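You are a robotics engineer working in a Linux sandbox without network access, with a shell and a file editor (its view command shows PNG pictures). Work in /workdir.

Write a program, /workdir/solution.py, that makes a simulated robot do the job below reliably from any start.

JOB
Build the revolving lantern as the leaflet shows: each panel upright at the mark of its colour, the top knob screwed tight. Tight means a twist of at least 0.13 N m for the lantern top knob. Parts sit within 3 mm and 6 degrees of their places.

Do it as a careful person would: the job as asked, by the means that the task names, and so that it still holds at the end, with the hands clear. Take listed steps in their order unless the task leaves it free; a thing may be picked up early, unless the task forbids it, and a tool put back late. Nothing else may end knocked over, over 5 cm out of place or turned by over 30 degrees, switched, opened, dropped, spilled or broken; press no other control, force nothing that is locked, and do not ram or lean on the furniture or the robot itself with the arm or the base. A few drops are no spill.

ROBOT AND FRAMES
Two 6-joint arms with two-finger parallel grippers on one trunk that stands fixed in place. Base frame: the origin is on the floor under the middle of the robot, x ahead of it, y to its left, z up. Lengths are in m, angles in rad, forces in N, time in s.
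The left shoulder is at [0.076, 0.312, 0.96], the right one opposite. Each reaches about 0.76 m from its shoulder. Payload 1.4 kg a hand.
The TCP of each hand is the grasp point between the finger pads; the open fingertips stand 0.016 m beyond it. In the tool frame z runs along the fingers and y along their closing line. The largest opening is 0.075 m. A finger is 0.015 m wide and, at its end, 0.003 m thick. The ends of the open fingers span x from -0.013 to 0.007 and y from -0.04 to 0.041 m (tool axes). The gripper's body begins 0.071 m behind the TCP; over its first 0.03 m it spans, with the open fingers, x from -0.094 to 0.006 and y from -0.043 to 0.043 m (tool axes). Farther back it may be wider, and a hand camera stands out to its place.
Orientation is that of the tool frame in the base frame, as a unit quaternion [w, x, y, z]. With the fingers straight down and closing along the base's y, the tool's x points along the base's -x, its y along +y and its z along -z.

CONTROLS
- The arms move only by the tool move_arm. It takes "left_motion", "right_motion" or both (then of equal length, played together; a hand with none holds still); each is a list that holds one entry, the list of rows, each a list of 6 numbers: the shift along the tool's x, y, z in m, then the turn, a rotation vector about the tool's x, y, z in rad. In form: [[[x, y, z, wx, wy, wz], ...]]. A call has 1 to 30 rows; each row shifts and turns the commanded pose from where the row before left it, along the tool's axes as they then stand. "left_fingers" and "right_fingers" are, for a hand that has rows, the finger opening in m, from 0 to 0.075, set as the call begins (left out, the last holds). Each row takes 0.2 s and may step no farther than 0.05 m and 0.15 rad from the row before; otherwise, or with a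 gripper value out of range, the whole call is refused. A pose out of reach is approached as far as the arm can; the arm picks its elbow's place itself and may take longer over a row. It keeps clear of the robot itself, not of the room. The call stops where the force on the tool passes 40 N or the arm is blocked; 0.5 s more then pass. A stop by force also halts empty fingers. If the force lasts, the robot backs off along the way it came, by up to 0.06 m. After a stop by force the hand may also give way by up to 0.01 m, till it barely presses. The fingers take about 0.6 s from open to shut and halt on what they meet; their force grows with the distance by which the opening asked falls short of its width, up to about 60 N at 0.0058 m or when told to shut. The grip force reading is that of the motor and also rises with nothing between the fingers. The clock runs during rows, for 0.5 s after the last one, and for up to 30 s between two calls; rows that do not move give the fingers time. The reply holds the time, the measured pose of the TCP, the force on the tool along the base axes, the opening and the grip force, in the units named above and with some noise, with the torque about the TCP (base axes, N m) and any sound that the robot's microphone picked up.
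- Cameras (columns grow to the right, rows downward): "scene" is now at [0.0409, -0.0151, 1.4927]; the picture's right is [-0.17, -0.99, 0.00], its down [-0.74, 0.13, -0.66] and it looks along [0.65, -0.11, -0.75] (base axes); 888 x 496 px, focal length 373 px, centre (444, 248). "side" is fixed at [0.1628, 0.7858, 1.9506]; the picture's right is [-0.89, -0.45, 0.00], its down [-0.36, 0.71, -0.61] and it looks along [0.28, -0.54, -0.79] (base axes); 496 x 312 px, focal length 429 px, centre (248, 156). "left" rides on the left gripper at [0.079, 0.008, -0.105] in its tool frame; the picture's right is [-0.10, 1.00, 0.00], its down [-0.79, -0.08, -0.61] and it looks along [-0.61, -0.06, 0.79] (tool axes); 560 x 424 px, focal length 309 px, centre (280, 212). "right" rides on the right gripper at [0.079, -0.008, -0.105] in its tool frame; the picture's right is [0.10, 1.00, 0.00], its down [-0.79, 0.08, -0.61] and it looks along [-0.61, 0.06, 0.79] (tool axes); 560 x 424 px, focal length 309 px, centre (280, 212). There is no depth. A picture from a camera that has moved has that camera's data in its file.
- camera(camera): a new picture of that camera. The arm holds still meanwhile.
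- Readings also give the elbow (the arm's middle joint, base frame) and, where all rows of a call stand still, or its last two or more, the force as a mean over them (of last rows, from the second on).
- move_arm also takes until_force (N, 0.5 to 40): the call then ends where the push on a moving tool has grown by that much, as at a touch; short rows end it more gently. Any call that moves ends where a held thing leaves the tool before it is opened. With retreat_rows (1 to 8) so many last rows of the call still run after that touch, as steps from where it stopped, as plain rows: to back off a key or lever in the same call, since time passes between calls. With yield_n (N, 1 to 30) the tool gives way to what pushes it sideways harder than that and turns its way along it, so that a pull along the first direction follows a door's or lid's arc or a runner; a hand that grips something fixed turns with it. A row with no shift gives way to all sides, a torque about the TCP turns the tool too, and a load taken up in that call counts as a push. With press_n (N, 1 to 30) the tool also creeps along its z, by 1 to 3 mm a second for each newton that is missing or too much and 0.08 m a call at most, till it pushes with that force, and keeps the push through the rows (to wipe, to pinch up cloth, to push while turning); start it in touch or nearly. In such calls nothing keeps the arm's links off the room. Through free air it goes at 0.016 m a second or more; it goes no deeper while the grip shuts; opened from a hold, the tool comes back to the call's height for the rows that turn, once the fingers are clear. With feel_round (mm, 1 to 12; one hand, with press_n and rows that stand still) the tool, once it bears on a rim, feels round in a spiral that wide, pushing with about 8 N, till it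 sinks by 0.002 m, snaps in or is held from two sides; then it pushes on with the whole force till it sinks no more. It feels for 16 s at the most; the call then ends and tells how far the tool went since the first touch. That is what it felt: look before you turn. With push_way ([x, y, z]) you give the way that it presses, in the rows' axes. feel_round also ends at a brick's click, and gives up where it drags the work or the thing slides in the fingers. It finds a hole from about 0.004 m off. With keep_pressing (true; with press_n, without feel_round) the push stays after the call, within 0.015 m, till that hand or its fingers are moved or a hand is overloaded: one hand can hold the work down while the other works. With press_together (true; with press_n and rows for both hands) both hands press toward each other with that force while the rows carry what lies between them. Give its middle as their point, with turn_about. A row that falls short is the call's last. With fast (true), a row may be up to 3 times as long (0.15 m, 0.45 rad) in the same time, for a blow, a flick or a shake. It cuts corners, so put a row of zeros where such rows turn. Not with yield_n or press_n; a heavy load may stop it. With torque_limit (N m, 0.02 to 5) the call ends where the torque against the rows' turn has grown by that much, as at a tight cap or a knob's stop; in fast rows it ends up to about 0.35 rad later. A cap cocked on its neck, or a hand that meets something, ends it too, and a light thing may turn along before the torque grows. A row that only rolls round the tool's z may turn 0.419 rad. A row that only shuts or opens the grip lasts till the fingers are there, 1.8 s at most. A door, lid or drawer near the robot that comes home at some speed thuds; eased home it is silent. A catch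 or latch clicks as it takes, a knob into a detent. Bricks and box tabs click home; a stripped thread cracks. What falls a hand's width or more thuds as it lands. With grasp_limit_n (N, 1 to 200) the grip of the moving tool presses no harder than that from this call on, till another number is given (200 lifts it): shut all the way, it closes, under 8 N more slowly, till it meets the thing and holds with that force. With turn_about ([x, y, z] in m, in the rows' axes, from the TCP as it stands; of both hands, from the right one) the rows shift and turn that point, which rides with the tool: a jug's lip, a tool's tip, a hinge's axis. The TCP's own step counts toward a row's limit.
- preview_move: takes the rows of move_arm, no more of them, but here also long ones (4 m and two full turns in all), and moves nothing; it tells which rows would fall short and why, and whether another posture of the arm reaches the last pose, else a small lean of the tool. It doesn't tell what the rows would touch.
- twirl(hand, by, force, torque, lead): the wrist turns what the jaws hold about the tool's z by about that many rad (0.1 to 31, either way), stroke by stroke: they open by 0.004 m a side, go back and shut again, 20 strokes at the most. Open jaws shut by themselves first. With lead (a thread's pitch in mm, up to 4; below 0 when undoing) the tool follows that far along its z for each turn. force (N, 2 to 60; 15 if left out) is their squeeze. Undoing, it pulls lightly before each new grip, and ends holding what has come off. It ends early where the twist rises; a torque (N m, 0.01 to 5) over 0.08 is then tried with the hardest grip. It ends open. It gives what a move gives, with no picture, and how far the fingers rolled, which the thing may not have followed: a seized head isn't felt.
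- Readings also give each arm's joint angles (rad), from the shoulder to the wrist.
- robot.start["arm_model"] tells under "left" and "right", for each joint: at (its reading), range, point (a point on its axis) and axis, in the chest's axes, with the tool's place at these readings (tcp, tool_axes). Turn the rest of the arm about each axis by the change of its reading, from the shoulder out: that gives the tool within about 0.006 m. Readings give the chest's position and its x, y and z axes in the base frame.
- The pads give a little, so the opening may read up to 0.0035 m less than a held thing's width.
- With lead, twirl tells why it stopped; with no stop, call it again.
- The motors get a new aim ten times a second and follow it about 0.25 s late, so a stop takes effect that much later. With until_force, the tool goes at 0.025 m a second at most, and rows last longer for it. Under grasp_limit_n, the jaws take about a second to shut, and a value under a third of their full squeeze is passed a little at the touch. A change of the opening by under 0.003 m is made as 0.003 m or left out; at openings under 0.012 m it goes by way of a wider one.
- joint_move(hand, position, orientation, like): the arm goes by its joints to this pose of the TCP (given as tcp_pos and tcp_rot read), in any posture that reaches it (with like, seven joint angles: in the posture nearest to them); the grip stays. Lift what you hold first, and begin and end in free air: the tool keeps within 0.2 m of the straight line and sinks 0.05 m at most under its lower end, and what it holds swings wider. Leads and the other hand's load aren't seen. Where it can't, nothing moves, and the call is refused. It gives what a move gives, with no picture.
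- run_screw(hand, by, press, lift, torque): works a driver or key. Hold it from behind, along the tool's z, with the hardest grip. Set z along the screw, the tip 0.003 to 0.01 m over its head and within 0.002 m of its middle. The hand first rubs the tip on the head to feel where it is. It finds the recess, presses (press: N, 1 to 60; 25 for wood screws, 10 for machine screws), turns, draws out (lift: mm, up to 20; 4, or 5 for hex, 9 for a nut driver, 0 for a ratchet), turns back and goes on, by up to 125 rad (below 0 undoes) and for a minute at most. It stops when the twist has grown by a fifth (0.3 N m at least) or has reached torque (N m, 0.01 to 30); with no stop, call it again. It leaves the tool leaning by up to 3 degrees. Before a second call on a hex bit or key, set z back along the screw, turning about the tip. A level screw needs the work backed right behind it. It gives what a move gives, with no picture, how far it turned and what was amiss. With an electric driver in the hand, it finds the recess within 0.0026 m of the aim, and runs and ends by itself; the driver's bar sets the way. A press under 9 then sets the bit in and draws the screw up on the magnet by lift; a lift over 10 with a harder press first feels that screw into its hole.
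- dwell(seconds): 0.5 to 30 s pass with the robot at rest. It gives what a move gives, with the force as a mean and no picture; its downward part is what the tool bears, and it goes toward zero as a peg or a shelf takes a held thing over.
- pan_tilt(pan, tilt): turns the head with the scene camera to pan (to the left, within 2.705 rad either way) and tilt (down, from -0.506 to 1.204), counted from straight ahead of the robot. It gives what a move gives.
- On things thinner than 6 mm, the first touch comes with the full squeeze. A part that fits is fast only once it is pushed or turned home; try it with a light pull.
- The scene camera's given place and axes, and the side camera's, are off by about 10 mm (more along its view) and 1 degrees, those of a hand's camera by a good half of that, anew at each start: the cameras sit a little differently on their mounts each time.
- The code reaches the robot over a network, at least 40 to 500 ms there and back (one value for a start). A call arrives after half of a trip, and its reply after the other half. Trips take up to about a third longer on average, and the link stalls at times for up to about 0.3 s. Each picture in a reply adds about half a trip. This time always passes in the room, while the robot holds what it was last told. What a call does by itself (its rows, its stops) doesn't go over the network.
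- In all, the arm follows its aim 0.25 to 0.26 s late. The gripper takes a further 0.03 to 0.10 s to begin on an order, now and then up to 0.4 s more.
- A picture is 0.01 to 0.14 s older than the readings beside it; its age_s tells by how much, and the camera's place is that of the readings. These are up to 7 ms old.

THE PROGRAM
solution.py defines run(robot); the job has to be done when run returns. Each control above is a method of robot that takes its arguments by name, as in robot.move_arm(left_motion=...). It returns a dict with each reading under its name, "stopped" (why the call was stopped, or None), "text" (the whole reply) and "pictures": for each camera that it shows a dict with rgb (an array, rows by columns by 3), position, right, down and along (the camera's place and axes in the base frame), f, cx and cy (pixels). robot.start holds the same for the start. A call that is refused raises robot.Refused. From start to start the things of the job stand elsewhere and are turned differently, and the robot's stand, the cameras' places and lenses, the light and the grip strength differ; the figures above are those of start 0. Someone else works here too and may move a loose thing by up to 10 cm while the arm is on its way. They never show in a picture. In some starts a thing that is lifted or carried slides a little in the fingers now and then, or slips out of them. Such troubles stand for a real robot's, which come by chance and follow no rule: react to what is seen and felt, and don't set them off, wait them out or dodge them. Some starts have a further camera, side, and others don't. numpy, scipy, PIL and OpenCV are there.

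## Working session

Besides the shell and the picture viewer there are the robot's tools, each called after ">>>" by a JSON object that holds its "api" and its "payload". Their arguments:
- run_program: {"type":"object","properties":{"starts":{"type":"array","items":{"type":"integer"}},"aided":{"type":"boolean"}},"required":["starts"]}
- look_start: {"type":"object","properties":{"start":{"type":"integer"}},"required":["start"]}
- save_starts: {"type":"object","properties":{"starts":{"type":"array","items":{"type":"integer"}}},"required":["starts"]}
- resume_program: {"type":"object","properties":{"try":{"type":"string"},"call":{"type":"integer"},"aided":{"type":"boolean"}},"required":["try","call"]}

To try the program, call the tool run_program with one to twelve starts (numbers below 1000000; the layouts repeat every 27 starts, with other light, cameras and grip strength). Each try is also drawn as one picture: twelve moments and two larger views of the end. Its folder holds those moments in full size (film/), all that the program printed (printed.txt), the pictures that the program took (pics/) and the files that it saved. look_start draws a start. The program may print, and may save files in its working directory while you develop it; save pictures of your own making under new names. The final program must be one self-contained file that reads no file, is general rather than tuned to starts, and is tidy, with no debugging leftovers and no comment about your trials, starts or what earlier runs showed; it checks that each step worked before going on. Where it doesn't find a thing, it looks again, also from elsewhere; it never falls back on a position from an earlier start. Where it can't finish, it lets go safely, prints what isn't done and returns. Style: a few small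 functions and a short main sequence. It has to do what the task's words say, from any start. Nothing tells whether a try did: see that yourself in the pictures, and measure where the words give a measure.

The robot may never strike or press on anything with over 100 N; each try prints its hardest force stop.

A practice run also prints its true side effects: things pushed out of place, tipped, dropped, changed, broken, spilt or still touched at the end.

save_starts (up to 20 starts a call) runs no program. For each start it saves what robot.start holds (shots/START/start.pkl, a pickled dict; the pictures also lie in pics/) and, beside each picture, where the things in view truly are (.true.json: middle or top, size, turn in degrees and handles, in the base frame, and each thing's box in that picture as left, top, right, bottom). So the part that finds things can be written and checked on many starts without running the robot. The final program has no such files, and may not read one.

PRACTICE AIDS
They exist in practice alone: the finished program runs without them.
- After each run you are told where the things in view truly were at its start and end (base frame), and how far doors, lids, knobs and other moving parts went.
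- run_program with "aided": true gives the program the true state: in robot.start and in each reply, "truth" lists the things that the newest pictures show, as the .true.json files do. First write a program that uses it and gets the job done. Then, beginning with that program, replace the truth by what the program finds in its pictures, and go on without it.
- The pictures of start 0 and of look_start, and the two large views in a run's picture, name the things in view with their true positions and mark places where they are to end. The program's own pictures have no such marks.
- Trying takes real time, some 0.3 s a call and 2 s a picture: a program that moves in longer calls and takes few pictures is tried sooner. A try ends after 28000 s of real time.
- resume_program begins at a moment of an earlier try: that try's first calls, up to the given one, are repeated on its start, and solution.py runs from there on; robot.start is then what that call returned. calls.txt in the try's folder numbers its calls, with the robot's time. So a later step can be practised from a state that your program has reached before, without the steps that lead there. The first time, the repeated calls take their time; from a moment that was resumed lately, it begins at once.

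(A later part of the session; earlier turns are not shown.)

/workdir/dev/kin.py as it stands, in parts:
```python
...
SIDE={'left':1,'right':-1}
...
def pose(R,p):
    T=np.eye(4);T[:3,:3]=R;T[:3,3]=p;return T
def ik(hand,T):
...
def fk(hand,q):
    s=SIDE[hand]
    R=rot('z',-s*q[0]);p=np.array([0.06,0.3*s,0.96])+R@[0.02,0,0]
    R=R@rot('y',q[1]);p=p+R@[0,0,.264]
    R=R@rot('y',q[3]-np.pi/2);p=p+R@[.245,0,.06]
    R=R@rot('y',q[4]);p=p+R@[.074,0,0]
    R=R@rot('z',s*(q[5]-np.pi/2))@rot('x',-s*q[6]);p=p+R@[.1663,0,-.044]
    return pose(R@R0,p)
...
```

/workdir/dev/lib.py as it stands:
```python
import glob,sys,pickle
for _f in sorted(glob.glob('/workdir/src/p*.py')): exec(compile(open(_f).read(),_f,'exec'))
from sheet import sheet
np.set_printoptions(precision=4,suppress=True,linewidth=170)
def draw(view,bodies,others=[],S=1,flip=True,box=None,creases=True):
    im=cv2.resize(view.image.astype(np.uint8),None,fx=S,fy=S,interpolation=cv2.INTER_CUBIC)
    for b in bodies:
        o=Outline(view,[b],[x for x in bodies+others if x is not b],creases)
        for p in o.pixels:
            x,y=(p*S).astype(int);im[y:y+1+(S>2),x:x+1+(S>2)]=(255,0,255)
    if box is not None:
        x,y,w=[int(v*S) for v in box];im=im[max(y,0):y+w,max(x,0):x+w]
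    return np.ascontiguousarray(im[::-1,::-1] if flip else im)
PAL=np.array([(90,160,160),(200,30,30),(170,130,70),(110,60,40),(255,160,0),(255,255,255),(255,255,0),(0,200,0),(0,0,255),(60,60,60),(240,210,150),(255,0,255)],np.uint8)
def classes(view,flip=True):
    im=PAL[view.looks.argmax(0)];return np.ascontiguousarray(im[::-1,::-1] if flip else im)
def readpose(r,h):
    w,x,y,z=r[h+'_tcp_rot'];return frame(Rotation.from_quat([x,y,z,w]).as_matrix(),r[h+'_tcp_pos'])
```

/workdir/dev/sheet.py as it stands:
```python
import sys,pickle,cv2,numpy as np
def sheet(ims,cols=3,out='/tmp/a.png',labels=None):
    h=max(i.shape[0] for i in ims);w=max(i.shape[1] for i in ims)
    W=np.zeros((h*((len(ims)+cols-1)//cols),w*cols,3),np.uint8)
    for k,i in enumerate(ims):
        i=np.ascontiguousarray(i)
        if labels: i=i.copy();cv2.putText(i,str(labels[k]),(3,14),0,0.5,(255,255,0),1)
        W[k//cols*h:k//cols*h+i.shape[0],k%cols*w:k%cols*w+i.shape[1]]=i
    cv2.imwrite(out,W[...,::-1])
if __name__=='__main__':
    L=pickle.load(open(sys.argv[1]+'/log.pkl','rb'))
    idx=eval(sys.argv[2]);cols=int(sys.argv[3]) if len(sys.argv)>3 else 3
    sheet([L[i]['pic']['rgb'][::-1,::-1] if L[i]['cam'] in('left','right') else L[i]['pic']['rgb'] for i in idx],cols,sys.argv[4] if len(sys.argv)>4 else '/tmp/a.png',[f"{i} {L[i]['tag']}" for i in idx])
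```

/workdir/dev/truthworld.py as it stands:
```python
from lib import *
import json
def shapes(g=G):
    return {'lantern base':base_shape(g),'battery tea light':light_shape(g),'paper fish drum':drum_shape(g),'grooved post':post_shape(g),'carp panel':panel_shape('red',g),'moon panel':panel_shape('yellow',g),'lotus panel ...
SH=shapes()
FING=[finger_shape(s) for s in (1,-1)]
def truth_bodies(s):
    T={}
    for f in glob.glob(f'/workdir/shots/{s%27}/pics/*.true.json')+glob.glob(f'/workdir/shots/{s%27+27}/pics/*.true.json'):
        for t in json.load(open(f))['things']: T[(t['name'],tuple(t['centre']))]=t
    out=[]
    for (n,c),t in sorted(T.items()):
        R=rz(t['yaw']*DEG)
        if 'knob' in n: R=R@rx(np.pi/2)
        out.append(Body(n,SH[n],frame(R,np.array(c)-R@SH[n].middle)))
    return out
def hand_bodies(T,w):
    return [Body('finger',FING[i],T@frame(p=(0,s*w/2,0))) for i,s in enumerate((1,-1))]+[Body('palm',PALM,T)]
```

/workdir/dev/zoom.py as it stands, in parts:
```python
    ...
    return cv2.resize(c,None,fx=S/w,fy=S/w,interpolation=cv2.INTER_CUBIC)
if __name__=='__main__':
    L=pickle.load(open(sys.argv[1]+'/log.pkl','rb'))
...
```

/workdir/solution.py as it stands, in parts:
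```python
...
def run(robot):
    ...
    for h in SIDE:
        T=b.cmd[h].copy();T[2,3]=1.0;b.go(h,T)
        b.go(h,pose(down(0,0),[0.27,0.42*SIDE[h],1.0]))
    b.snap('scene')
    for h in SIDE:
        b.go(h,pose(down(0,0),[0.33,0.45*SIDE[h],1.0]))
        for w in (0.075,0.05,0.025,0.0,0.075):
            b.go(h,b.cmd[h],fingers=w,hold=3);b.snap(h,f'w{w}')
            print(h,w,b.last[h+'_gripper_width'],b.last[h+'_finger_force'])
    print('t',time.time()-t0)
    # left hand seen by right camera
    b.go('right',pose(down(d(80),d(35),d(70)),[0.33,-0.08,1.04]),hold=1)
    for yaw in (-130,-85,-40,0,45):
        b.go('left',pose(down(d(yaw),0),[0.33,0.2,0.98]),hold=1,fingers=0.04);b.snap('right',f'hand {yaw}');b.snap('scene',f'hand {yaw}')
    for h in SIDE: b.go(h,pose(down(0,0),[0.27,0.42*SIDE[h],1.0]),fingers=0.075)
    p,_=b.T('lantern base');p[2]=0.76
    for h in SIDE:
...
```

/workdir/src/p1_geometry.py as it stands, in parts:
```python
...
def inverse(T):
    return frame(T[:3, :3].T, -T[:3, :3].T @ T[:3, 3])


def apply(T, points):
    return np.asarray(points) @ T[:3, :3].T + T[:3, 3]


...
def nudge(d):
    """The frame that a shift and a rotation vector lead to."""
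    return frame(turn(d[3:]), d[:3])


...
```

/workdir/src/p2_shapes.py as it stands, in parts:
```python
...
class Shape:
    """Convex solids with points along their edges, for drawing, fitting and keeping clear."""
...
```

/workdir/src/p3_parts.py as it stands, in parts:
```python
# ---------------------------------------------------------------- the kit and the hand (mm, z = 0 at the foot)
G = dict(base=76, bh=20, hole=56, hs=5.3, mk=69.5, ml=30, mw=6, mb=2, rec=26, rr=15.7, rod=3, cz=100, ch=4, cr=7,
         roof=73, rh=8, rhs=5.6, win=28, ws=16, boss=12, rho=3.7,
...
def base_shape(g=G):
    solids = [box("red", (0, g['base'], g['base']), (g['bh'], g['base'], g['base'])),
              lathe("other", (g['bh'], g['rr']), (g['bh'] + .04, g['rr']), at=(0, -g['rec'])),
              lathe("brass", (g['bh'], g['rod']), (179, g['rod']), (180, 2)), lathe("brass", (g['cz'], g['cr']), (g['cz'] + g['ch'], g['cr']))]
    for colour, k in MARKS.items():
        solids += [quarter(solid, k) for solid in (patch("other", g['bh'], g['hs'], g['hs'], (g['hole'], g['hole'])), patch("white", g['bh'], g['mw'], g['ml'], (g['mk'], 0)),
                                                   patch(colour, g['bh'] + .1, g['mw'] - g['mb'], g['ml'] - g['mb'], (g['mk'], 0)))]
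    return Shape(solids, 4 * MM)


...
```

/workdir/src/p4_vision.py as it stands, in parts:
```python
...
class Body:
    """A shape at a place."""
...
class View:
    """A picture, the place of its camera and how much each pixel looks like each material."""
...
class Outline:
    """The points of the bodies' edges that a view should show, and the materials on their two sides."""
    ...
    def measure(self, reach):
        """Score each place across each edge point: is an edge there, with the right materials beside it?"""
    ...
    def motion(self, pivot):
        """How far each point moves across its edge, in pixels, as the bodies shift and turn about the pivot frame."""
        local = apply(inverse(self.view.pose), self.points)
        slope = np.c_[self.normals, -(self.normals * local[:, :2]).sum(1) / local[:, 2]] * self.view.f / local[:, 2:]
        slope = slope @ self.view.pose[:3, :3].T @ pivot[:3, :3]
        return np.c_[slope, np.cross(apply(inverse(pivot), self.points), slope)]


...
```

View /tmp/a.png

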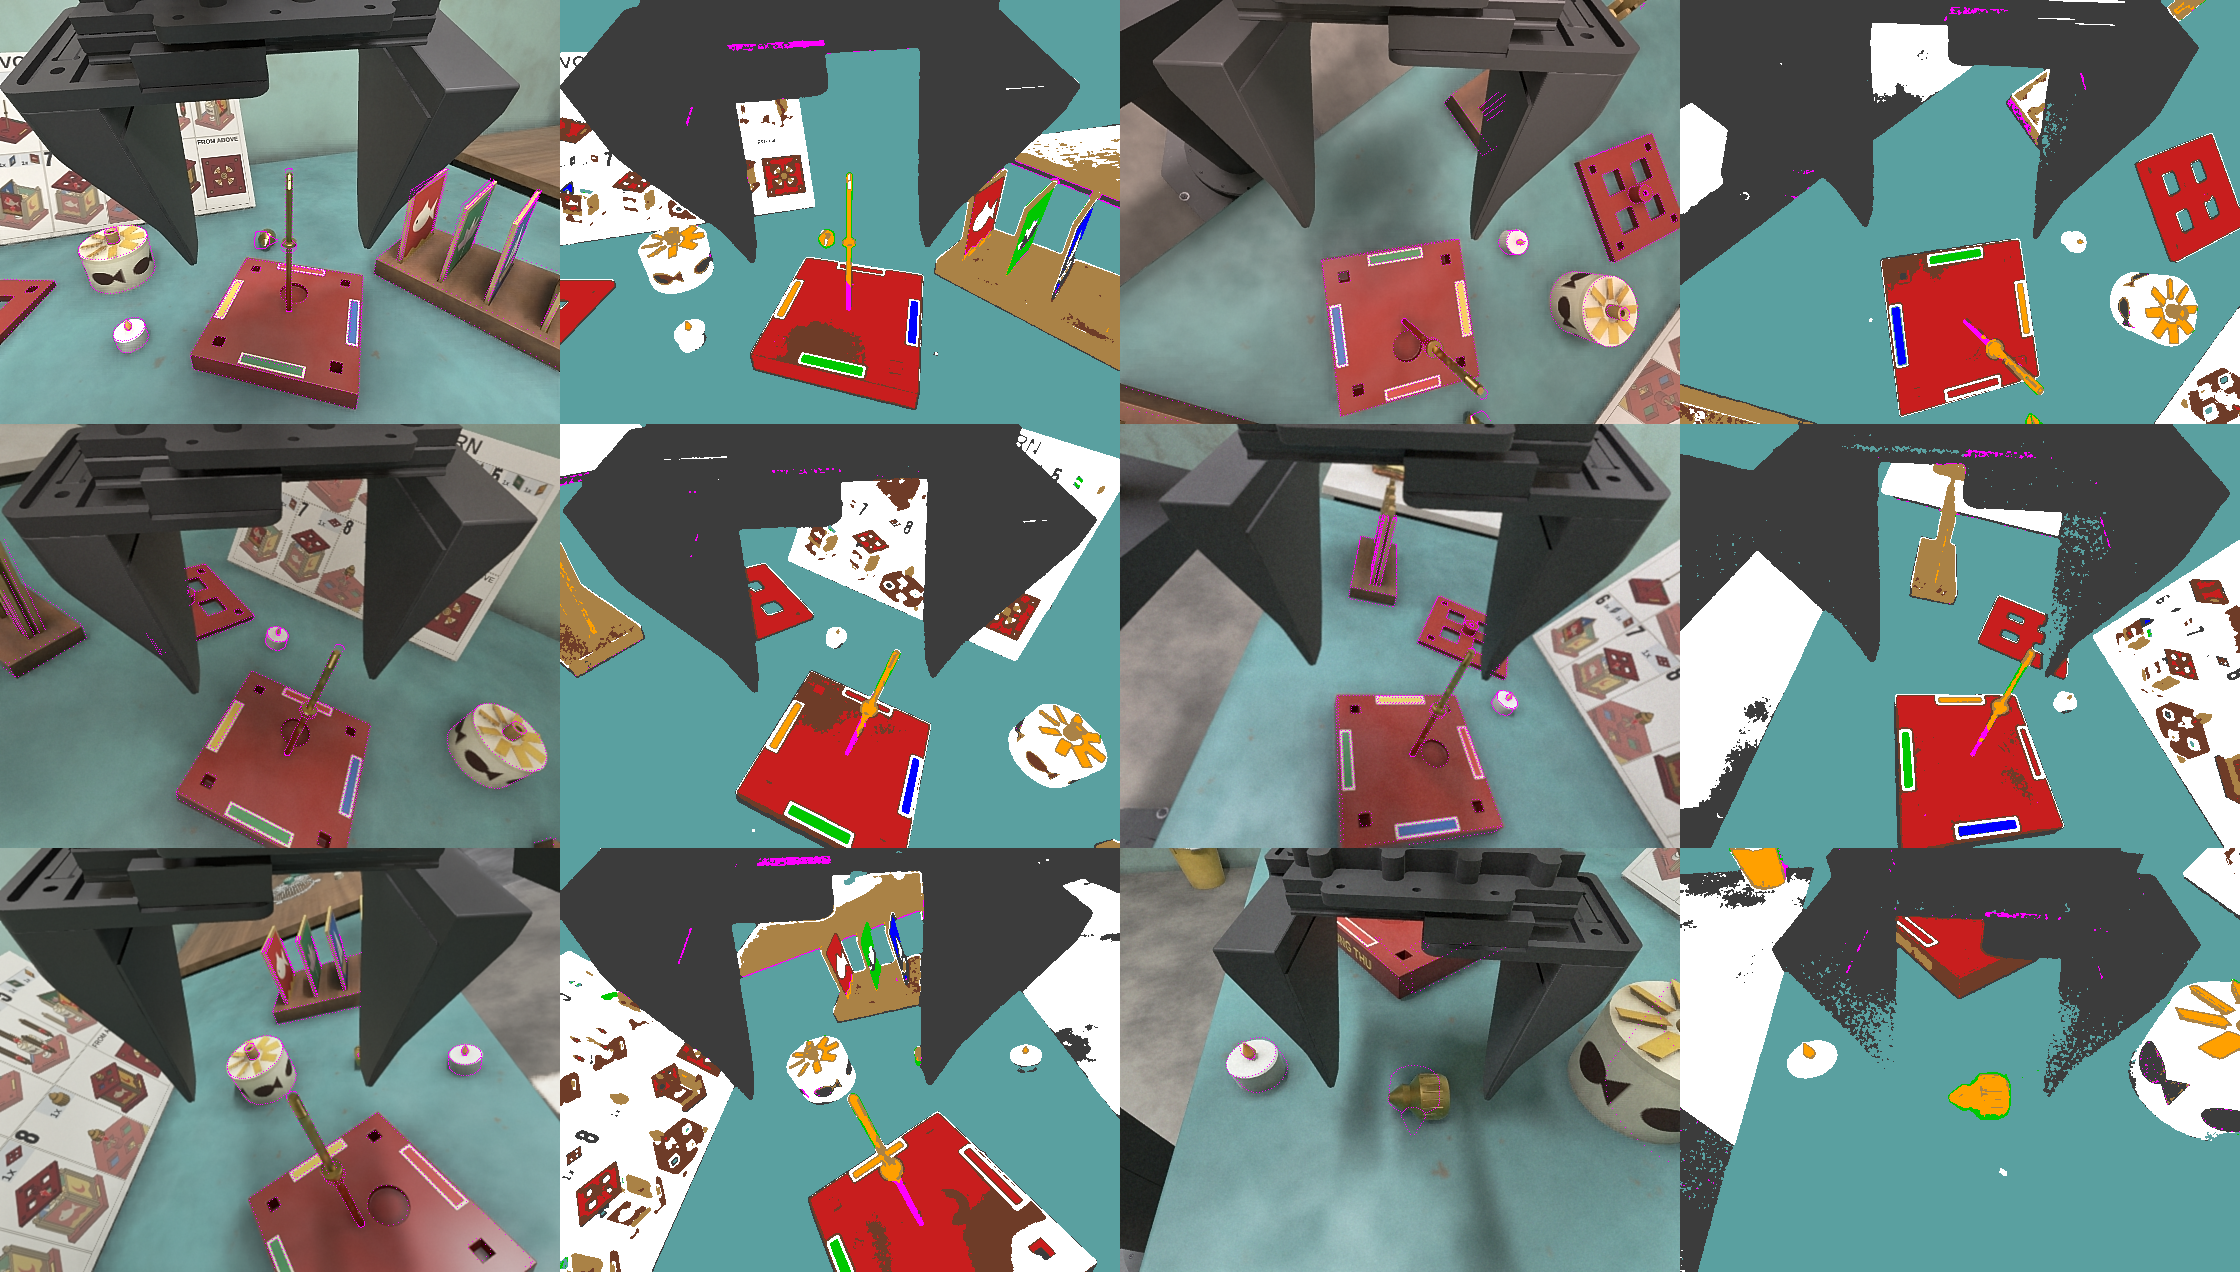

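```bash
cd /workdir; sed -i "s/R=R@rx(np.pi\/2)/R=R@ry(-np.pi\/2)/" dev/truthworld.py
sed -i "s/(179, g\['rod'\]), (180, 2)/(g['top'] - 1, g['rod']), (g['top'], 2)/; s/rod=3, cz/rod=3, top=175, cz/" src/p3_parts.py
cat > dev/ba.py <<'E'
from truthworld import *
import lib,time
import scipy.sparse as sp, scipy.sparse.linalg as spl
# shapes that remember which vertices each edge point lies between
_old=Shape.__init__
def _init(self,solids,spacing=2.5*MM):
    if getattr(Shape,'light',False):
        self.corners=np.vstack([p for _,p in solids]);return
    _old(self,solids,spacing)
    idx=[];o=0
    for _,pts in solids:
        hull=ConvexHull(pts)
        for i,nb in enumerate(hull.neighbors):
            for c,j in enumerate(nb):
                m,n=hull.equations[i,:3],hull.equations[j,:3];ia,ib=np.delete(hull.simplices[i],c)
                L=np.linalg.norm(pts[ib]-pts[ia])
                if i<j and m@n<0.9999 and L>0.3*MM:
                    k=max(1,round(L/spacing))
                    for t in (np.arange(k)+.5)/k: idx.append((o+ia,o+ib,t))
        o+=len(pts)
    self.idx=np.array(idx);assert len(idx)==len(self.points)
Shape.__init__=_init
from scipy.spatial import cKDTree
def dparams(make,g,names):
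    S=make(g);Shape.light=True;D={n:{} for n in S}
    for k in names:
        g2=dict(g);g2[k]+=0.1;S2=make(g2)
        for n in S:
            dv=(S2[n].corners-S[n].corners)/0.1
            if np.abs(dv).max()>0:
                a,b,t=S[n].idx.T;D[n][k]=dv[a.astype(int)]*(1-t[:,None])+dv[b.astype(int)]*t[:,None]
    Shape.light=False
    return S,D
def pick(o,reach):
    o.measure(reach)
    v=o.scores*np.exp(-0.5*(o.offsets/reach*1.3)**2);j=v.argmax(1);i=np.arange(len(j))
    r=o.offsets[i,j];s=o.scores[i,j]
    return r,o.weight*(s>0.12)*np.minimum(s/0.4,1)/(1+(r/(0.3*reach))**2)
if __name__=='__main__':
    views=[];worlds={}
    for run,s,idx in (('004_start0',0,[i for i in range(27) if i!=22]),('005_start1',1,[1,6,11]+list(range(21,49))),('005_start8',8,[1,6,11]+list(range(21,49)))):
        L=pickle.load(open(f'/workdir/runs/{run}/log.pkl','rb'));B=worlds[s]=truth_bodies(s)
        for b in B: b.prior=b.pose.copy()
        for i in idx:
            e=L[i];v=View(e['pic']);h=e['cam'];v.read=v.pose.copy();v.tool=readpose(e['read'],h);v.w=e['read'][h+'_gripper_width']
            v.screens=hand_bodies(v.tool,v.w);v.e=(run,i,h,e['read'][h+'_joint angles'],e['read'])
            C=[Body(b.name,b.shape,b.pose.copy()) for b in B]
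            r=fit([v],C,[],v.tool,[.012]*3+[.07]*3,(40,20,10,5,2.5,2))
            mv=B[0].pose@inverse(C[0].pose);v.pose=mv@v.pose
            for x in v.screens: x.pose=mv@x.pose
            print(run,i,np.round(r[:2],2),end='; ')
            v.looks=v.looks.astype(np.float32);del v.tint
            if r[0]>0.35: v.s=s;views.append(v)
    g=dict(G);names=[k for k in g if k not in ('base','roof','dr','lr','pw','aw','ah')]
    for it,reach in enumerate((5,4,3,3,2,2,2,2)):
        S,D=dparams(shapes,g,names)
        allb=[b for B in worlds.values() for b in B]
        for k,b in enumerate(allb): b.shape=S[b.name];b.k=k
        nv,nb=len(views),len(allb);N=6*nv+6*nb+len(names);H=np.zeros((N,N));y=np.zeros(N);res={}
        trees={n:cKDTree(S[n].points) for n in S}
        for vi,v in enumerate(views):
            for b in worlds[v.s]:
                o=Outline(v,[b],[x for x in worlds[v.s] if x is not b],reach<=2)
                if len(o.points)<5: continue
                r,w=pick(o,reach);Jb=o.motion(b.pose);Jv=-o.motion(v.pose)
                ii=trees[b.name].query(apply(inverse(b.pose),o.points))[1]
                ks=list(D[b.name]);Jp=np.array([(Jb[:,:3]*D[b.name][k][ii]).sum(1) for k in ks]).reshape(len(ks),len(r)).T
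                J=np.c_[Jv,Jb,Jp];c=np.r_[6*vi+np.arange(6),6*nv+6*b.k+np.arange(6),[6*nv+6*nb+names.index(k) for k in ks]].astype(int)
                H[np.ix_(c,c)]+=J.T@(J*w[:,None])/.25;y[c]+=J.T@(w*r)/.25
                res.setdefault(b.name,[]).append((w@r**2,w.sum(),o.weight.sum()))
            c=6*vi+np.arange(6);H[c,c]+=1/np.array([.005]*3+[.02]*3)**2
        for b in allb:
            sg=np.array([.0004,.0004,.00002,.0001,.0001,.006])
            if 'panel' in b.name: sg=np.array([.0005,.002,.0002,.04,.002,.01])
            if b.name=='grooved post': sg=np.array([.001,.001,.0001,.01,.01,.02])
            if 'knob' in b.name: sg=np.array([.0002,.001,.001,.03,.03,.001])
            c=6*nv+6*b.k+np.arange(6);H[c,c]+=1/sg**2;y[c]-=gap(b.prior,b.pose)/sg**2
        c=6*nv+6*nb+np.arange(len(names));H[c,c]+=1
        d=np.linalg.solve(H,y)
        for vi,v in enumerate(views):
            mv=v.pose@nudge(d[6*vi:6*vi+6])@inverse(v.pose);v.pose=mv@v.pose
            for x in v.screens: x.pose=mv@x.pose
        for b in allb: b.pose=b.pose@nudge(d[6*nv+6*b.k:][:6])
        for k,x in zip(names,d[c]): g[k]+=x
        print('\n',it,{n.split()[-1]:(round(float(np.sqrt(np.sum(v,0)[0]/np.sum(v,0)[1])),2),round(float(np.sum(v,0)[1]/np.sum(v,0)[2]),2)) for n,v in res.items()})
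        print({k:round(float(g[k]),2) for k in names},flush=True)
    pickle.dump(dict(g=g,views=[(v.e,v.read,v.pose,v.s) for v in views],worlds={s:[(b.name,b.pose) for b in B] for s,B in worlds.items()}),open('/workdir/dev/ba.pkl','wb'))
E
cd dev; time python3 ba.py
```

```text
004_start0 0 [  0.72 648.15]; 004_start0 1 [  0.66 514.43]; 004_start0 2 [  0.75 528.69]; 004_start0 3 [  0.64 567.36]; 004_start0 4 [ 0.98 79.67]; 004_start0 5 [  0.75 149.58]; 004_start0 6 [  0.63 167.64]; 004_start0 7 [  0.64 407.09]; 004_start0 8 [  0.74 533.06]; 004_start0 9 [  0.7  381.19]; 004_start0 10 [  0.65 477.49]; 004_start0 11 [  0.53 197.57]; 004_start0 12 [  0.41 193.09]; 004_start0 13 [ 0.4  82.79]; 004_start0 14 [ 0.47 73.69]; 004_start0 15 [  0.54 190.  ]; 004_start0 16 [ 0.55 89.4 ]; 004_start0 17 [  0.62 333.52]; 004_start0 18 [  0.67 542.15]; 004_start0 19 [ 0.42 67.33]; 004_start0 20 [ 0.43 84.85]; 004_start0 21 [  0.39 280.3 ]; 004_start0 23 [  0.34 225.86]; 004_start0 24 [  0.57 378.09]; 004_start0 25 [  0.42 347.23]; 004_start0 26 [  0.5  348.55]; 005_start1 1 [  0.65 475.25]; 005_start1 6 [  0.61 338.38]; 005_start1 11 [  0.71 486.13]; 005_start1 21 [  0.77 856.56]; 005_start1 22 [  0.61 562.38]; 005_start1 23 [  0.6  493.55]; 005_start1 24 [  0.66 611.25]; 005_start1 25 [  0.68 615.84]; 005_start1 26 [  0.59 668.97]; 005_start1 27 [  0.63 678.21]; 005_start1 28 [  0.63 578.86]; 005_start1 29 [  0.53 494.46]; 005_start1 30 [  0.65 594.32]; 005_start1 31 [  0.65 596.01]; 005_start1 32 [  0.61 657.13]; 005_start1 33 [  0.67 711.45]; 005_start1 34 [  0.6  521.19]; 005_start1 35 [  0.74 664.33]; 005_start1 36 [  0.6  665.33]; 005_start1 37 [  0.62 721.68]; 005_start1 38 [  0.67 558.23]; 005_start1 39 [  0.67 689.27]; 005_start1 40 [  0.78 791.63]; 005_start1 41 [  0.72 559.23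]; 005_start1 42 [  0.66 639.18]; 005_start1 43 [  0.66 636.93]; 005_start1 44 [  0.6  595.48]; 005_start1 45 [  0.75 678.3 ]; 005_start1 46 [  0.66 587.58]; 005_start1 47 [  0.65 555.86]; 005_start1 48 [  0.61 584.9 ]; 005_start8 1 [  0.58 431.43]; 005_start8 6 [  0.47 241.67]; 005_start8 11 [  0.73 476.77]; 005_start8 21 [  0.65 674.37]; 005_start8 22 [  0.67 561.03]; 005_start8 23 [  0.65 541.09]; 005_start8 24 [  0.59 465.5 ]; 005_start8 25 [  0.64 620.7 ]; 005_start8 26 [  0.57 498.48]; 005_start8 27 [  0.79 557.72]; 005_start8 28 [  0.51 490.41]; 005_start8 29 [  0.5  621.07]; 005_start8 30 [  0.59 586.08]; 005_start8 31 [  0.6  542.13]; 005_start8 32 [  0.67 610.42]; 005_start8 33 [  0.58 642.1 ]; 005_start8 34 [  0.54 467.34]; 005_start8 35 [  0.66 562.85]; 005_start8 36 [  0.68 536.63]; 005_start8 37 [  0.7  667.62]; 005_start8 38 [  0.6  665.92]; 005_start8 39 [  0.66 627.53]; 005_start8 40 [  0.65 599.58]; 005_start8 41 [  0.66 579.76]; 005_start8 42 [  0.72 624.18]; 005_start8 43 [  0.66 609.02]; 005_start8 44 [  0.66 605.73]; 005_start8 45 [  0.65 610.68]; 005_start8 46 [  0.67 434.05]; 005_start8 47 [  0.65 667.35]; 005_start8 48 [  0.63 590.53]; 
 0 {'post': (0.81, 0.58), 'base': (0.78, 0.63), 'roof': (0.56, 0.79), 'block': (0.79, 0.12), 'light': (0.67, 0.63), 'panel': (1.28, 0.43), 'knob': (1.21, 0.43), 'drum': (0.86, 0.58)}
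{'bh': 20.88, 'hole': 56.4, 'hs': 5.18, 'mk': 68.91, 'ml': 30.56, 'mw': 6.29, 'mb': 2.44, 'rec': 25.79, 'rr': 15.7, 'rod': 2.79, 'top': 175.63, 'cz': 102.75, 'ch': 4.13, 'cr': 6.44, 'rh': 8.68, 'rhs': 5.57, 'win': 28.18, 'ws': 16.08, 'boss': 11.7, 'rho': 3.54, 'lh': 17.07, 'fr': 3.48, 'dh': 52.09, 'hub': 7.59, 'pg': 2.8, 'p0': 13.0, 'p1': 133.99, 'pt': 4.96, 'pc': 3.69, 'pl': 2.49, 'rl': 5.96, 'rc': 0.66, 'at': 2.11, 'af': 5.78, 'kr': 12.16, 'kb': 15.69, 'kn': 5.28, 'k1': 21.48, 'kf': 6.6, 'k2': 24.07}

 1 {'post': (0.51, 0.64), 'base': (0.54, 0.67), 'roof': (0.37, 0.82), 'block': (0.56, 0.12), 'light': (0.48, 0.65), 'panel': (0.74, 0.58), 'knob': (0.84, 0.48), 'drum': (0.62, 0.6)}
{'bh': 21.28, 'hole': 56.4, 'hs': 5.21, 'mk': 68.66, 'ml': 30.52, 'mw': 6.26, 'mb': 2.44, 'rec': 25.74, 'rr': 15.76, 'rod': 2.77, 'top': 175.94, 'cz': 105.01, 'ch': 3.24, 'cr': 6.54, 'rh': 8.96, 'rhs': 5.59, 'win': 28.19, 'ws': 16.11, 'boss': 11.7, 'rho': 3.59, 'lh': 17.18, 'fr': 3.54, 'dh': 52.2, 'hub': 7.79, 'pg': 2.91, 'p0': 13.0, 'p1': 133.24, 'pt': 4.94, 'pc': 3.56, 'pl': 2.26, 'rl': 6.5, 'rc': 0.18, 'at': 2.11, 'af': 6.05, 'kr': 11.94, 'kb': 15.97, 'kn': 5.7, 'k1': 21.46, 'kf': 6.95, 'k2': 24.83}

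 2 {'post': (0.38, 0.62), 'base': (0.43, 0.64), 'roof': (0.28, 0.81), 'block': (0.49, 0.11), 'light': (0.38, 0.63), 'panel': (0.37, 0.69), 'knob': (0.64, 0.47), 'drum': (0.47, 0.58)}
{'bh': 21.42, 'hole': 56.32, 'hs': 5.24, 'mk': 68.48, 'ml': 30.43, 'mw': 6.17, 'mb': 2.36, 'rec': 25.75, 'rr': 15.83, 'rod': 2.78, 'top': 175.92, 'cz': 105.84, 'ch': 3.13, 'cr': 6.65, 'rh': 9.03, 'rhs': 5.61, 'win': 28.17, 'ws': 16.1, 'boss': 11.73, 'rho': 3.65, 'lh': 17.19, 'fr': 3.55, 'dh': 52.23, 'hub': 7.82, 'pg': 2.96, 'p0': 13.0, 'p1': 133.01, 'pt': 4.93, 'pc': 3.35, 'pl': 2.34, 'rl': 6.6, 'rc': 0.04, 'at': 2.09, 'af': 6.14, 'kr': 11.92, 'kb': 16.09, 'kn': 5.87, 'k1': 21.46, 'kf': 7.16, 'k2': 25.21}

 3 {'post': (0.37, 0.63), 'base': (0.39, 0.64), 'roof': (0.27, 0.81), 'block': (0.48, 0.11), 'light': (0.38, 0.63), 'panel': (0.32, 0.71), 'knob': (0.6, 0.49), 'drum': (0.45, 0.59)}
{'bh': 21.5, 'hole': 56.3, 'hs': 5.24, 'mk': 68.42, 'ml': 30.4, 'mw': 6.1, 'mb': 2.3, 'rec': 25.79, 'rr': 15.87, 'rod': 2.78, 'top': 175.99, 'cz': 106.24, 'ch': 3.09, 'cr': 6.72, 'rh': 9.06, 'rhs': 5.61, 'win': 28.17, 'ws': 16.1, 'boss': 11.75, 'rho': 3.66, 'lh': 17.19, 'fr': 3.55, 'dh': 52.27, 'hub': 7.83, 'pg': 2.98, 'p0': 13.0, 'p1': 132.96, 'pt': 4.92, 'pc': 3.32, 'pl': 2.34, 'rl': 6.62, 'rc': -0.03, 'at': 2.08, 'af': 6.19, 'kr': 11.92, 'kb': 16.2, 'kn': 6.09, 'k1': 21.42, 'kf': 7.3, 'k2': 25.37}

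 4 {'post': (0.35, 0.51), 'base': (0.3, 0.57), 'roof': (0.21, 0.76), 'block': (0.35, 0.09), 'light': (0.31, 0.57), 'panel': (0.26, 0.65), 'knob': (0.44, 0.43), 'drum': (0.34, 0.54)}
{'bh': 21.41, 'hole': 56.23, 'hs': 5.25, 'mk': 68.32, 'ml': 30.32, 'mw': 5.99, 'mb': 2.2, 'rec': 25.83, 'rr': 15.91, 'rod': 2.79, 'top': 175.85, 'cz': 106.2, 'ch': 3.1, 'cr': 6.75, 'rh': 9.04, 'rhs': 5.61, 'win': 28.14, 'ws': 16.08, 'boss': 11.76, 'rho': 3.7, 'lh': 17.11, 'fr': 3.55, 'dh': 52.17, 'hub': 7.8, 'pg': 2.84, 'p0': 13.0, 'p1': 132.89, 'pt': 4.92, 'pc': 3.25, 'pl': 2.42, 'rl': 6.62, 'rc': 0.05, 'at': 2.07, 'af': 6.24, 'kr': 12.04, 'kb': 16.13, 'kn': 6.28, 'k1': 21.2, 'kf': 7.29, 'k2': 25.4}

 5 {'post': (0.34, 0.52), 'base': (0.28, 0.57), 'roof': (0.2, 0.77), 'block': (0.35, 0.09), 'light': (0.3, 0.57), 'panel': (0.26, 0.65), 'knob': (0.42, 0.44), 'drum': (0.32, 0.56)}
{'bh': 21.39, 'hole': 56.22, 'hs': 5.26, 'mk': 68.29, 'ml': 30.29, 'mw': 5.94, 'mb': 2.15, 'rec': 25.85, 'rr': 15.93, 'rod': 2.8, 'top': 175.82, 'cz': 106.2, 'ch': 3.1, 'cr': 6.77, 'rh': 9.04, 'rhs': 5.61, 'win': 28.13, 'ws': 16.08, 'boss': 11.76, 'rho': 3.73, 'lh': 17.08, 'fr': 3.55, 'dh': 52.15, 'hub': 7.79, 'pg': 2.82, 'p0': 13.0, 'p1': 132.92, 'pt': 4.92, 'pc': 3.22, 'pl': 2.45, 'rl': 6.61, 'rc': 0.19, 'at': 2.07, 'af': 6.27, 'kr': 12.14, 'kb': 16.06, 'kn': 6.41, 'k1': 21.03, 'kf': 7.3, 'k2': 25.4}

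 6 {'post': (0.34, 0.52), 'base': (0.28, 0.57), 'roof': (0.2, 0.77), 'block': (0.35, 0.09), 'light': (0.3, 0.57), 'panel': (0.25, 0.66), 'knob': (0.4, 0.45), 'drum': (0.32, 0.56)}
{'bh': 21.37, 'hole': 56.21, 'hs': 5.26, 'mk': 68.27, 'ml': 30.28, 'mw': 5.92, 'mb': 2.13, 'rec': 25.86, 'rr': 15.94, 'rod': 2.8, 'top': 175.8, 'cz': 106.2, 'ch': 3.07, 'cr': 6.79, 'rh': 9.04, 'rhs': 5.61, 'win': 28.13, 'ws': 16.07, 'boss': 11.76, 'rho': 3.75, 'lh': 17.07, 'fr': 3.55, 'dh': 52.15, 'hub': 7.79, 'pg': 2.81, 'p0': 13.0, 'p1': 132.97, 'pt': 4.92, 'pc': 3.23, 'pl': 2.45, 'rl': 6.54, 'rc': 0.28, 'at': 2.07, 'af': 6.28, 'kr': 12.21, 'kb': 16.04, 'kn': 6.48, 'k1': 20.94, 'kf': 7.31, 'k2': 25.4}

 7 {'post': (0.34, 0.53), 'base': (0.27, 0.57), 'roof': (0.2, 0.77), 'block': (0.35, 0.09), 'light': (0.3, 0.57), 'panel': (0.25, 0.66), 'knob': (0.39, 0.46), 'drum': (0.31, 0.56)}
{'bh': 21.37, 'hole': 56.21, 'hs': 5.26, 'mk': 68.27, 'ml': 30.28, 'mw': 5.91, 'mb': 2.12, 'rec': 25.87, 'rr': 15.94, 'rod': 2.8, 'top': 175.79, 'cz': 106.21, 'ch': 3.06, 'cr': 6.8, 'rh': 9.04, 'rhs': 5.61, 'win': 28.13, 'ws': 16.07, 'boss': 11.76, 'rho': 3.77, 'lh': 17.06, 'fr': 3.55, 'dh': 52.15, 'hub': 7.79, 'pg': 2.81, 'p0': 13.0, 'p1': 133.02, 'pt': 4.92, 'pc': 3.23, 'pl': 2.44, 'rl': 6.34, 'rc': 0.35, 'at': 2.07, 'af': 6.28, 'kr': 12.25, 'kb': 16.04, 'kn': 6.52, 'k1': 20.86, 'kf': 7.32, 'k2': 25.39}
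real	1m26.967s
user	1m33.628s
sys	0m1.846s
```

```bash
cd /workdir/dev; cat > kinerr.py <<'E'
from lib import *
import kin
from scipy.optimize import least_squares
D=pickle.load(open('ba.pkl','rb'))
for s in (0,1,8):
  for h in SIDE:
    V=[v for v in D['views'] if v[3]==s and v[0][2]==h]
    Ts=[readpose(v[0][4],h) for v in V]
    Q=[kin.ik(h,T) for T in Ts]
    C0=inverse(Ts[0])@V[0][1]
    def model(x,q): return kin.fk(h,q+np.insert(x[:6],2,0))@C0@nudge(x[6:12])
    def res(x): return np.r_[np.concatenate([gap(model(x,q)@inverse(C0),v[2]@inverse(C0))/([.001]*3+[.005]*3) for q,v in zip(Q,V)]),x[6:9]/.006,x[9:12]/.01]
    r=least_squares(res,np.zeros(12),loss='soft_l1');R=r.fun[:-6].reshape(-1,6)*([1]*3+[.005/DEG]*3)
    print(s,h,len(V),'dq deg',r.x[:6]/DEG,'mount',r.x[6:9]*1e3,r.x[9:]/DEG)
    raw=np.array([gap(T,v[2]@inverse(C0@nudge(r.x[6:12]))) for T,v in zip(Ts,V)])*([1e3]*3+[1/DEG]*3)
    print('   raw mean',raw.mean(0).round(1),'sd',raw.std(0).round(1),' resid',np.median(np.abs(R),0).round(2)*1.5)
    if s==1: print(np.c_[np.array(Q),raw,R].round(1))
print(C0)
E
python3 kinerr.py
```

```text
0 left 11 dq deg [-0.1104 -0.2077  0.2786 -0.0988  0.8474  5.0376] mount [ 0.8659 -0.056   2.8143] [ 0.2285  0.0061 -0.0152]
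   raw mean [-0.4 -1.6 -0.3 -0.6 -0.2 -5.1] sd [2.3 1.9 0.8 0.3 0.5 0.1]  resid [0.93  1.5   0.825 0.24  0.24  0.15 ]
0 right 14 dq deg [-0.4067  0.1147  1.147  -1.8199  0.2443  6.9318] mount [  4.8992   5.998  -20.1407] [ 0.704   0.0628 -0.0514]
   raw mean [-1.3  1.2  6.4  0.5  0.1  7.1] sd [5.1 5.2 6.6 2.4 3.6 2.3]  resid [1.935 2.25  1.86  0.42  0.54  0.27 ]
1 left 15 dq deg [-0.6142  1.6873 -2.102   3.3997  0.6157 -2.0235] mount [-2.1425  5.1749  2.57  ] [0.1075 0.5817 0.4838]
   raw mean [ 3.2  4.9  2.1 -0.4  1.6  1.6] sd [5.4 5.4 1.8 2.5 1.1 0.5]  resid [1.485 2.49  1.74  0.33  0.09  0.105]
[[-0.4  0.3  0.   1.4  1.4  1.6 -0.4 -0.1 -3.1 -0.9  1.   2.5  1.3 -7.5 -6.6  0.6  0.2 -0.5 -0.1]
 [ 0.8  0.2  0.   1.7  0.8  1.7  0.5  3.5 12.7  2.6 -2.   2.2  1.8  1.6  3.3  1.3  0.2 -0.  -0.1]
 [ 0.6  0.5  0.   1.2  1.1  1.6  1.2 -2.2  8.7  2.3 -3.3  0.5  1.6  1.2 -1.3 -0.8 -0.2 -0.1  0.1]
 [ 0.6  0.3  0.   1.6  0.9  1.5 -1.4  8.2 -2.3  2.2  3.1  1.3  1.1  0.7  1.   0.7  0.3  0.  -0. ]
 [ 0.9  0.3  0.   1.6  0.9  1.9  1.8 -8.3  8.   6.1 -2.8 -1.3  2.3 -1.7  1.6  1.1 -0.   0.1 -0.1]
 [ 0.6  0.7  0.   0.8  1.4  1.5 -1.1  7.4  0.2  0.3  2.5  1.9  1.1 -2.3  3.1 -1.9  0.1  0.1  0. ]
 [ 0.6  0.9  0.   0.7  1.4  1.5  0.5  2.9  9.1  0.5 -2.1  2.4  1.3 -1.7 -2.1 -2.  -0.2  0.   0.1]
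 [ 0.5  0.8  0.   0.7  1.5  1.4  0.8  0.5  8.6  1.  -2.8  1.6  1.1 -0.4 -3.3 -1.5 -0.4 -0.   0.1]
 [ 0.8  0.6  0.   1.2  1.1  1.8  1.3 -3.5 10.   4.3 -3.2  0.1  2.2  0.5  0.1  0.  -0.1 -0.   0.1]
 [ 1.   0.3  0.   1.6  0.9  1.9 -1.4 10.4 -3.2  4.8  2.8  1.2  2.5  4.3 -1.   2.   0.  -0.1 -0.1]
 [ 0.5  0.2  0.   1.7  0.8  1.3 -1.1  8.2 -0.6  1.6  2.5  2.1  0.7 -0.   0.1  1.5  0.4  0.2  0.1]
 [ 0.6  0.5  0.   1.2  1.1  1.5 -1.1  9.   0.8  0.4  2.4  2.1  1.3 -0.1  2.1 -1.2  0.2  0.1  0. ]
 [ 0.6  0.7  0.   1.   1.3  1.5  0.6  1.5  9.4  1.  -2.4  2.1  1.3 -0.8 -1.7 -1.2 -0.2  0.   0. ]
 [ 0.6  0.5  0.   1.3  1.1  1.5  0.7  0.9  9.9  1.6 -2.7  1.9  1.3  0.4 -0.5 -0.  -0.2  0.1  0.1]
 [ 1.   0.7  0.   1.   1.3  2.  -0.5  9.7  6.2  3.5  0.7  2.9  2.5  1.   3.4  0.5 -0.2 -0.  -0.1]]
1 right 16 dq deg [ 0.7651 -0.5748  0.9534 -0.9789  1.1642  0.701 ] mount [-4.1743 -4.4066 -4.0504] [-0.0012  0.0193  0.1049]
   raw mean [-0.8  1.3 -0.3  0.9 -0.1  0. ] sd [2.1 1.7 1.  0.5 0.7 0.2]  resid [0.765 0.72  0.69  0.15  0.105 0.15 ]
[[-0.4  0.3  0.   1.4  1.4  1.6 -0.4  2.9 -3.5  0.6  0.8 -0.7 -0.1  3.6 -4.5 -0.1 -0.5 -0.6 -0. ]
 [ 0.6 -0.   0.   1.7  1.   1.2 -0.7 -1.6  2.1 -0.6  1.3  0.3 -0.3 -1.6  0.4 -2.1  0.5  0.1 -0.1]
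 [ 0.3  0.5  0.   1.4  1.1  1.2 -0.7  0.4  1.   0.   1.4  0.2 -0.2  1.  -1.1 -1.7  0.4 -0.3  0.1]
 [ 0.7  0.5  0.   1.2  1.2  1.7  0.7  1.1  2.1  0.1  0.2 -1.1  0.1 -0.3 -0.3  0.  -0.1  0.   0.1]
 [ 0.4  0.5  0.   1.2  1.2  1.4  0.9  2.4  1.   1.1  0.1 -1.3 -0.3  0.3 -0.6 -0.6 -0.2 -0.2 -0.2]
 [ 0.6  0.8  0.   0.7  1.5  1.5 -0.7 -1.5  1.9  0.5  1.3  0.4  0.2  1.4  0.5  0.9  0.1  0.1  0.2]
 [ 0.6  0.7  0.   1.   1.2  1.5 -0.1 -0.5  3.   0.6  1.  -0.6 -0.1  0.5  0.1  0.4 -0.1 -0.2 -0. ]
 [ 1.1  0.6  0.   1.4  1.1  2.2 -1.2 -3.8 -0.2 -2.1  0.8  0.8  0.5 -2.1 -0.2  1.6 -0.5  0.2  0.1]
 [ 0.6  0.7  0.   0.9  1.4  1.6 -0.5 -2.   3.5  0.   1.3  0.  -0.2  0.2  1.3  0.3  0.1  0.  -0.2]
 [ 0.6  0.6  0.   1.1  1.3  1.5 -0.1 -0.5  3.9  0.5  1.2 -0.5 -0.2  0.3  1.1  0.2  0.1 -0.1 -0.2]
 [ 0.7  0.7  0.   1.   1.3  1.7 -1.5 -2.7 -0.1 -0.3  0.7  1.   0.2  0.2  0.5  1.2 -0.  -0.   0.2]
 [ 0.6  0.6  0.   1.2  1.1  1.6  1.3  3.   1.   0.4 -0.5 -1.1 -0.1  0.4 -0.2  0.2 -0.1  0.1 -0.2]
 [ 0.7  0.3  0.   1.5  1.   1.7 -0.3 -1.   2.  -0.7  1.2 -0.3  0.1 -0.4 -0.3 -0.5  0.1  0.1  0.1]
 [ 0.9  0.4  0.   1.4  1.1  1.9 -0.6 -2.6  1.8 -1.6  1.2  0.1  0.3 -0.9  0.2  0.  -0.1  0.2  0.1]
 [ 0.7  0.6  0.   1.1  1.3  1.6 -1.  -3.2  1.9 -0.7  1.1  0.5 -0.1 -0.5  1.   0.1  0.1 -0.  -0. ]
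 [ 0.8  0.1  0.   1.9  0.7  1.8 -1.4 -2.7  0.1 -2.3  0.9  0.9  0.2 -1.  -0.8 -1.   0.   0.2  0. ]]
8 left 15 dq deg [-0.6413  2.0452 -1.6881  2.5896 -0.05   -1.6837] mount [ 3.1737 10.663   1.9154] [ 0.0863 -0.3644 -0.3536]
   raw mean [ 2.7  4.1  6.2 -0.5  1.6  1.1] sd [3.7 4.2 2.  2.2 1.1 0.4]  resid [1.56  1.44  1.95  0.165 0.165 0.09 ]
8 right 16 dq deg [ 0.1798 -0.8877  1.6628 -1.5662  0.0492  1.1554] mount [-0.771   2.8733 -1.6717] [-0.0957  0.2484  0.2074]
   raw mean [ 0.5  0.9  0.7 -0.2 -0.5  0.9] sd [1.4 2.3 1.3 0.6 0.4 0.2]  resid [1.29  1.845 1.65  0.165 0.15  0.15 ]
[[ 0.0984 -0.7862 -0.61    0.08  ]
 [ 0.9951  0.0774  0.0607 -0.008 ]
 [-0.0005 -0.6131  0.79   -0.1044]
 [ 0.      0.      0.      1.    ]]
```

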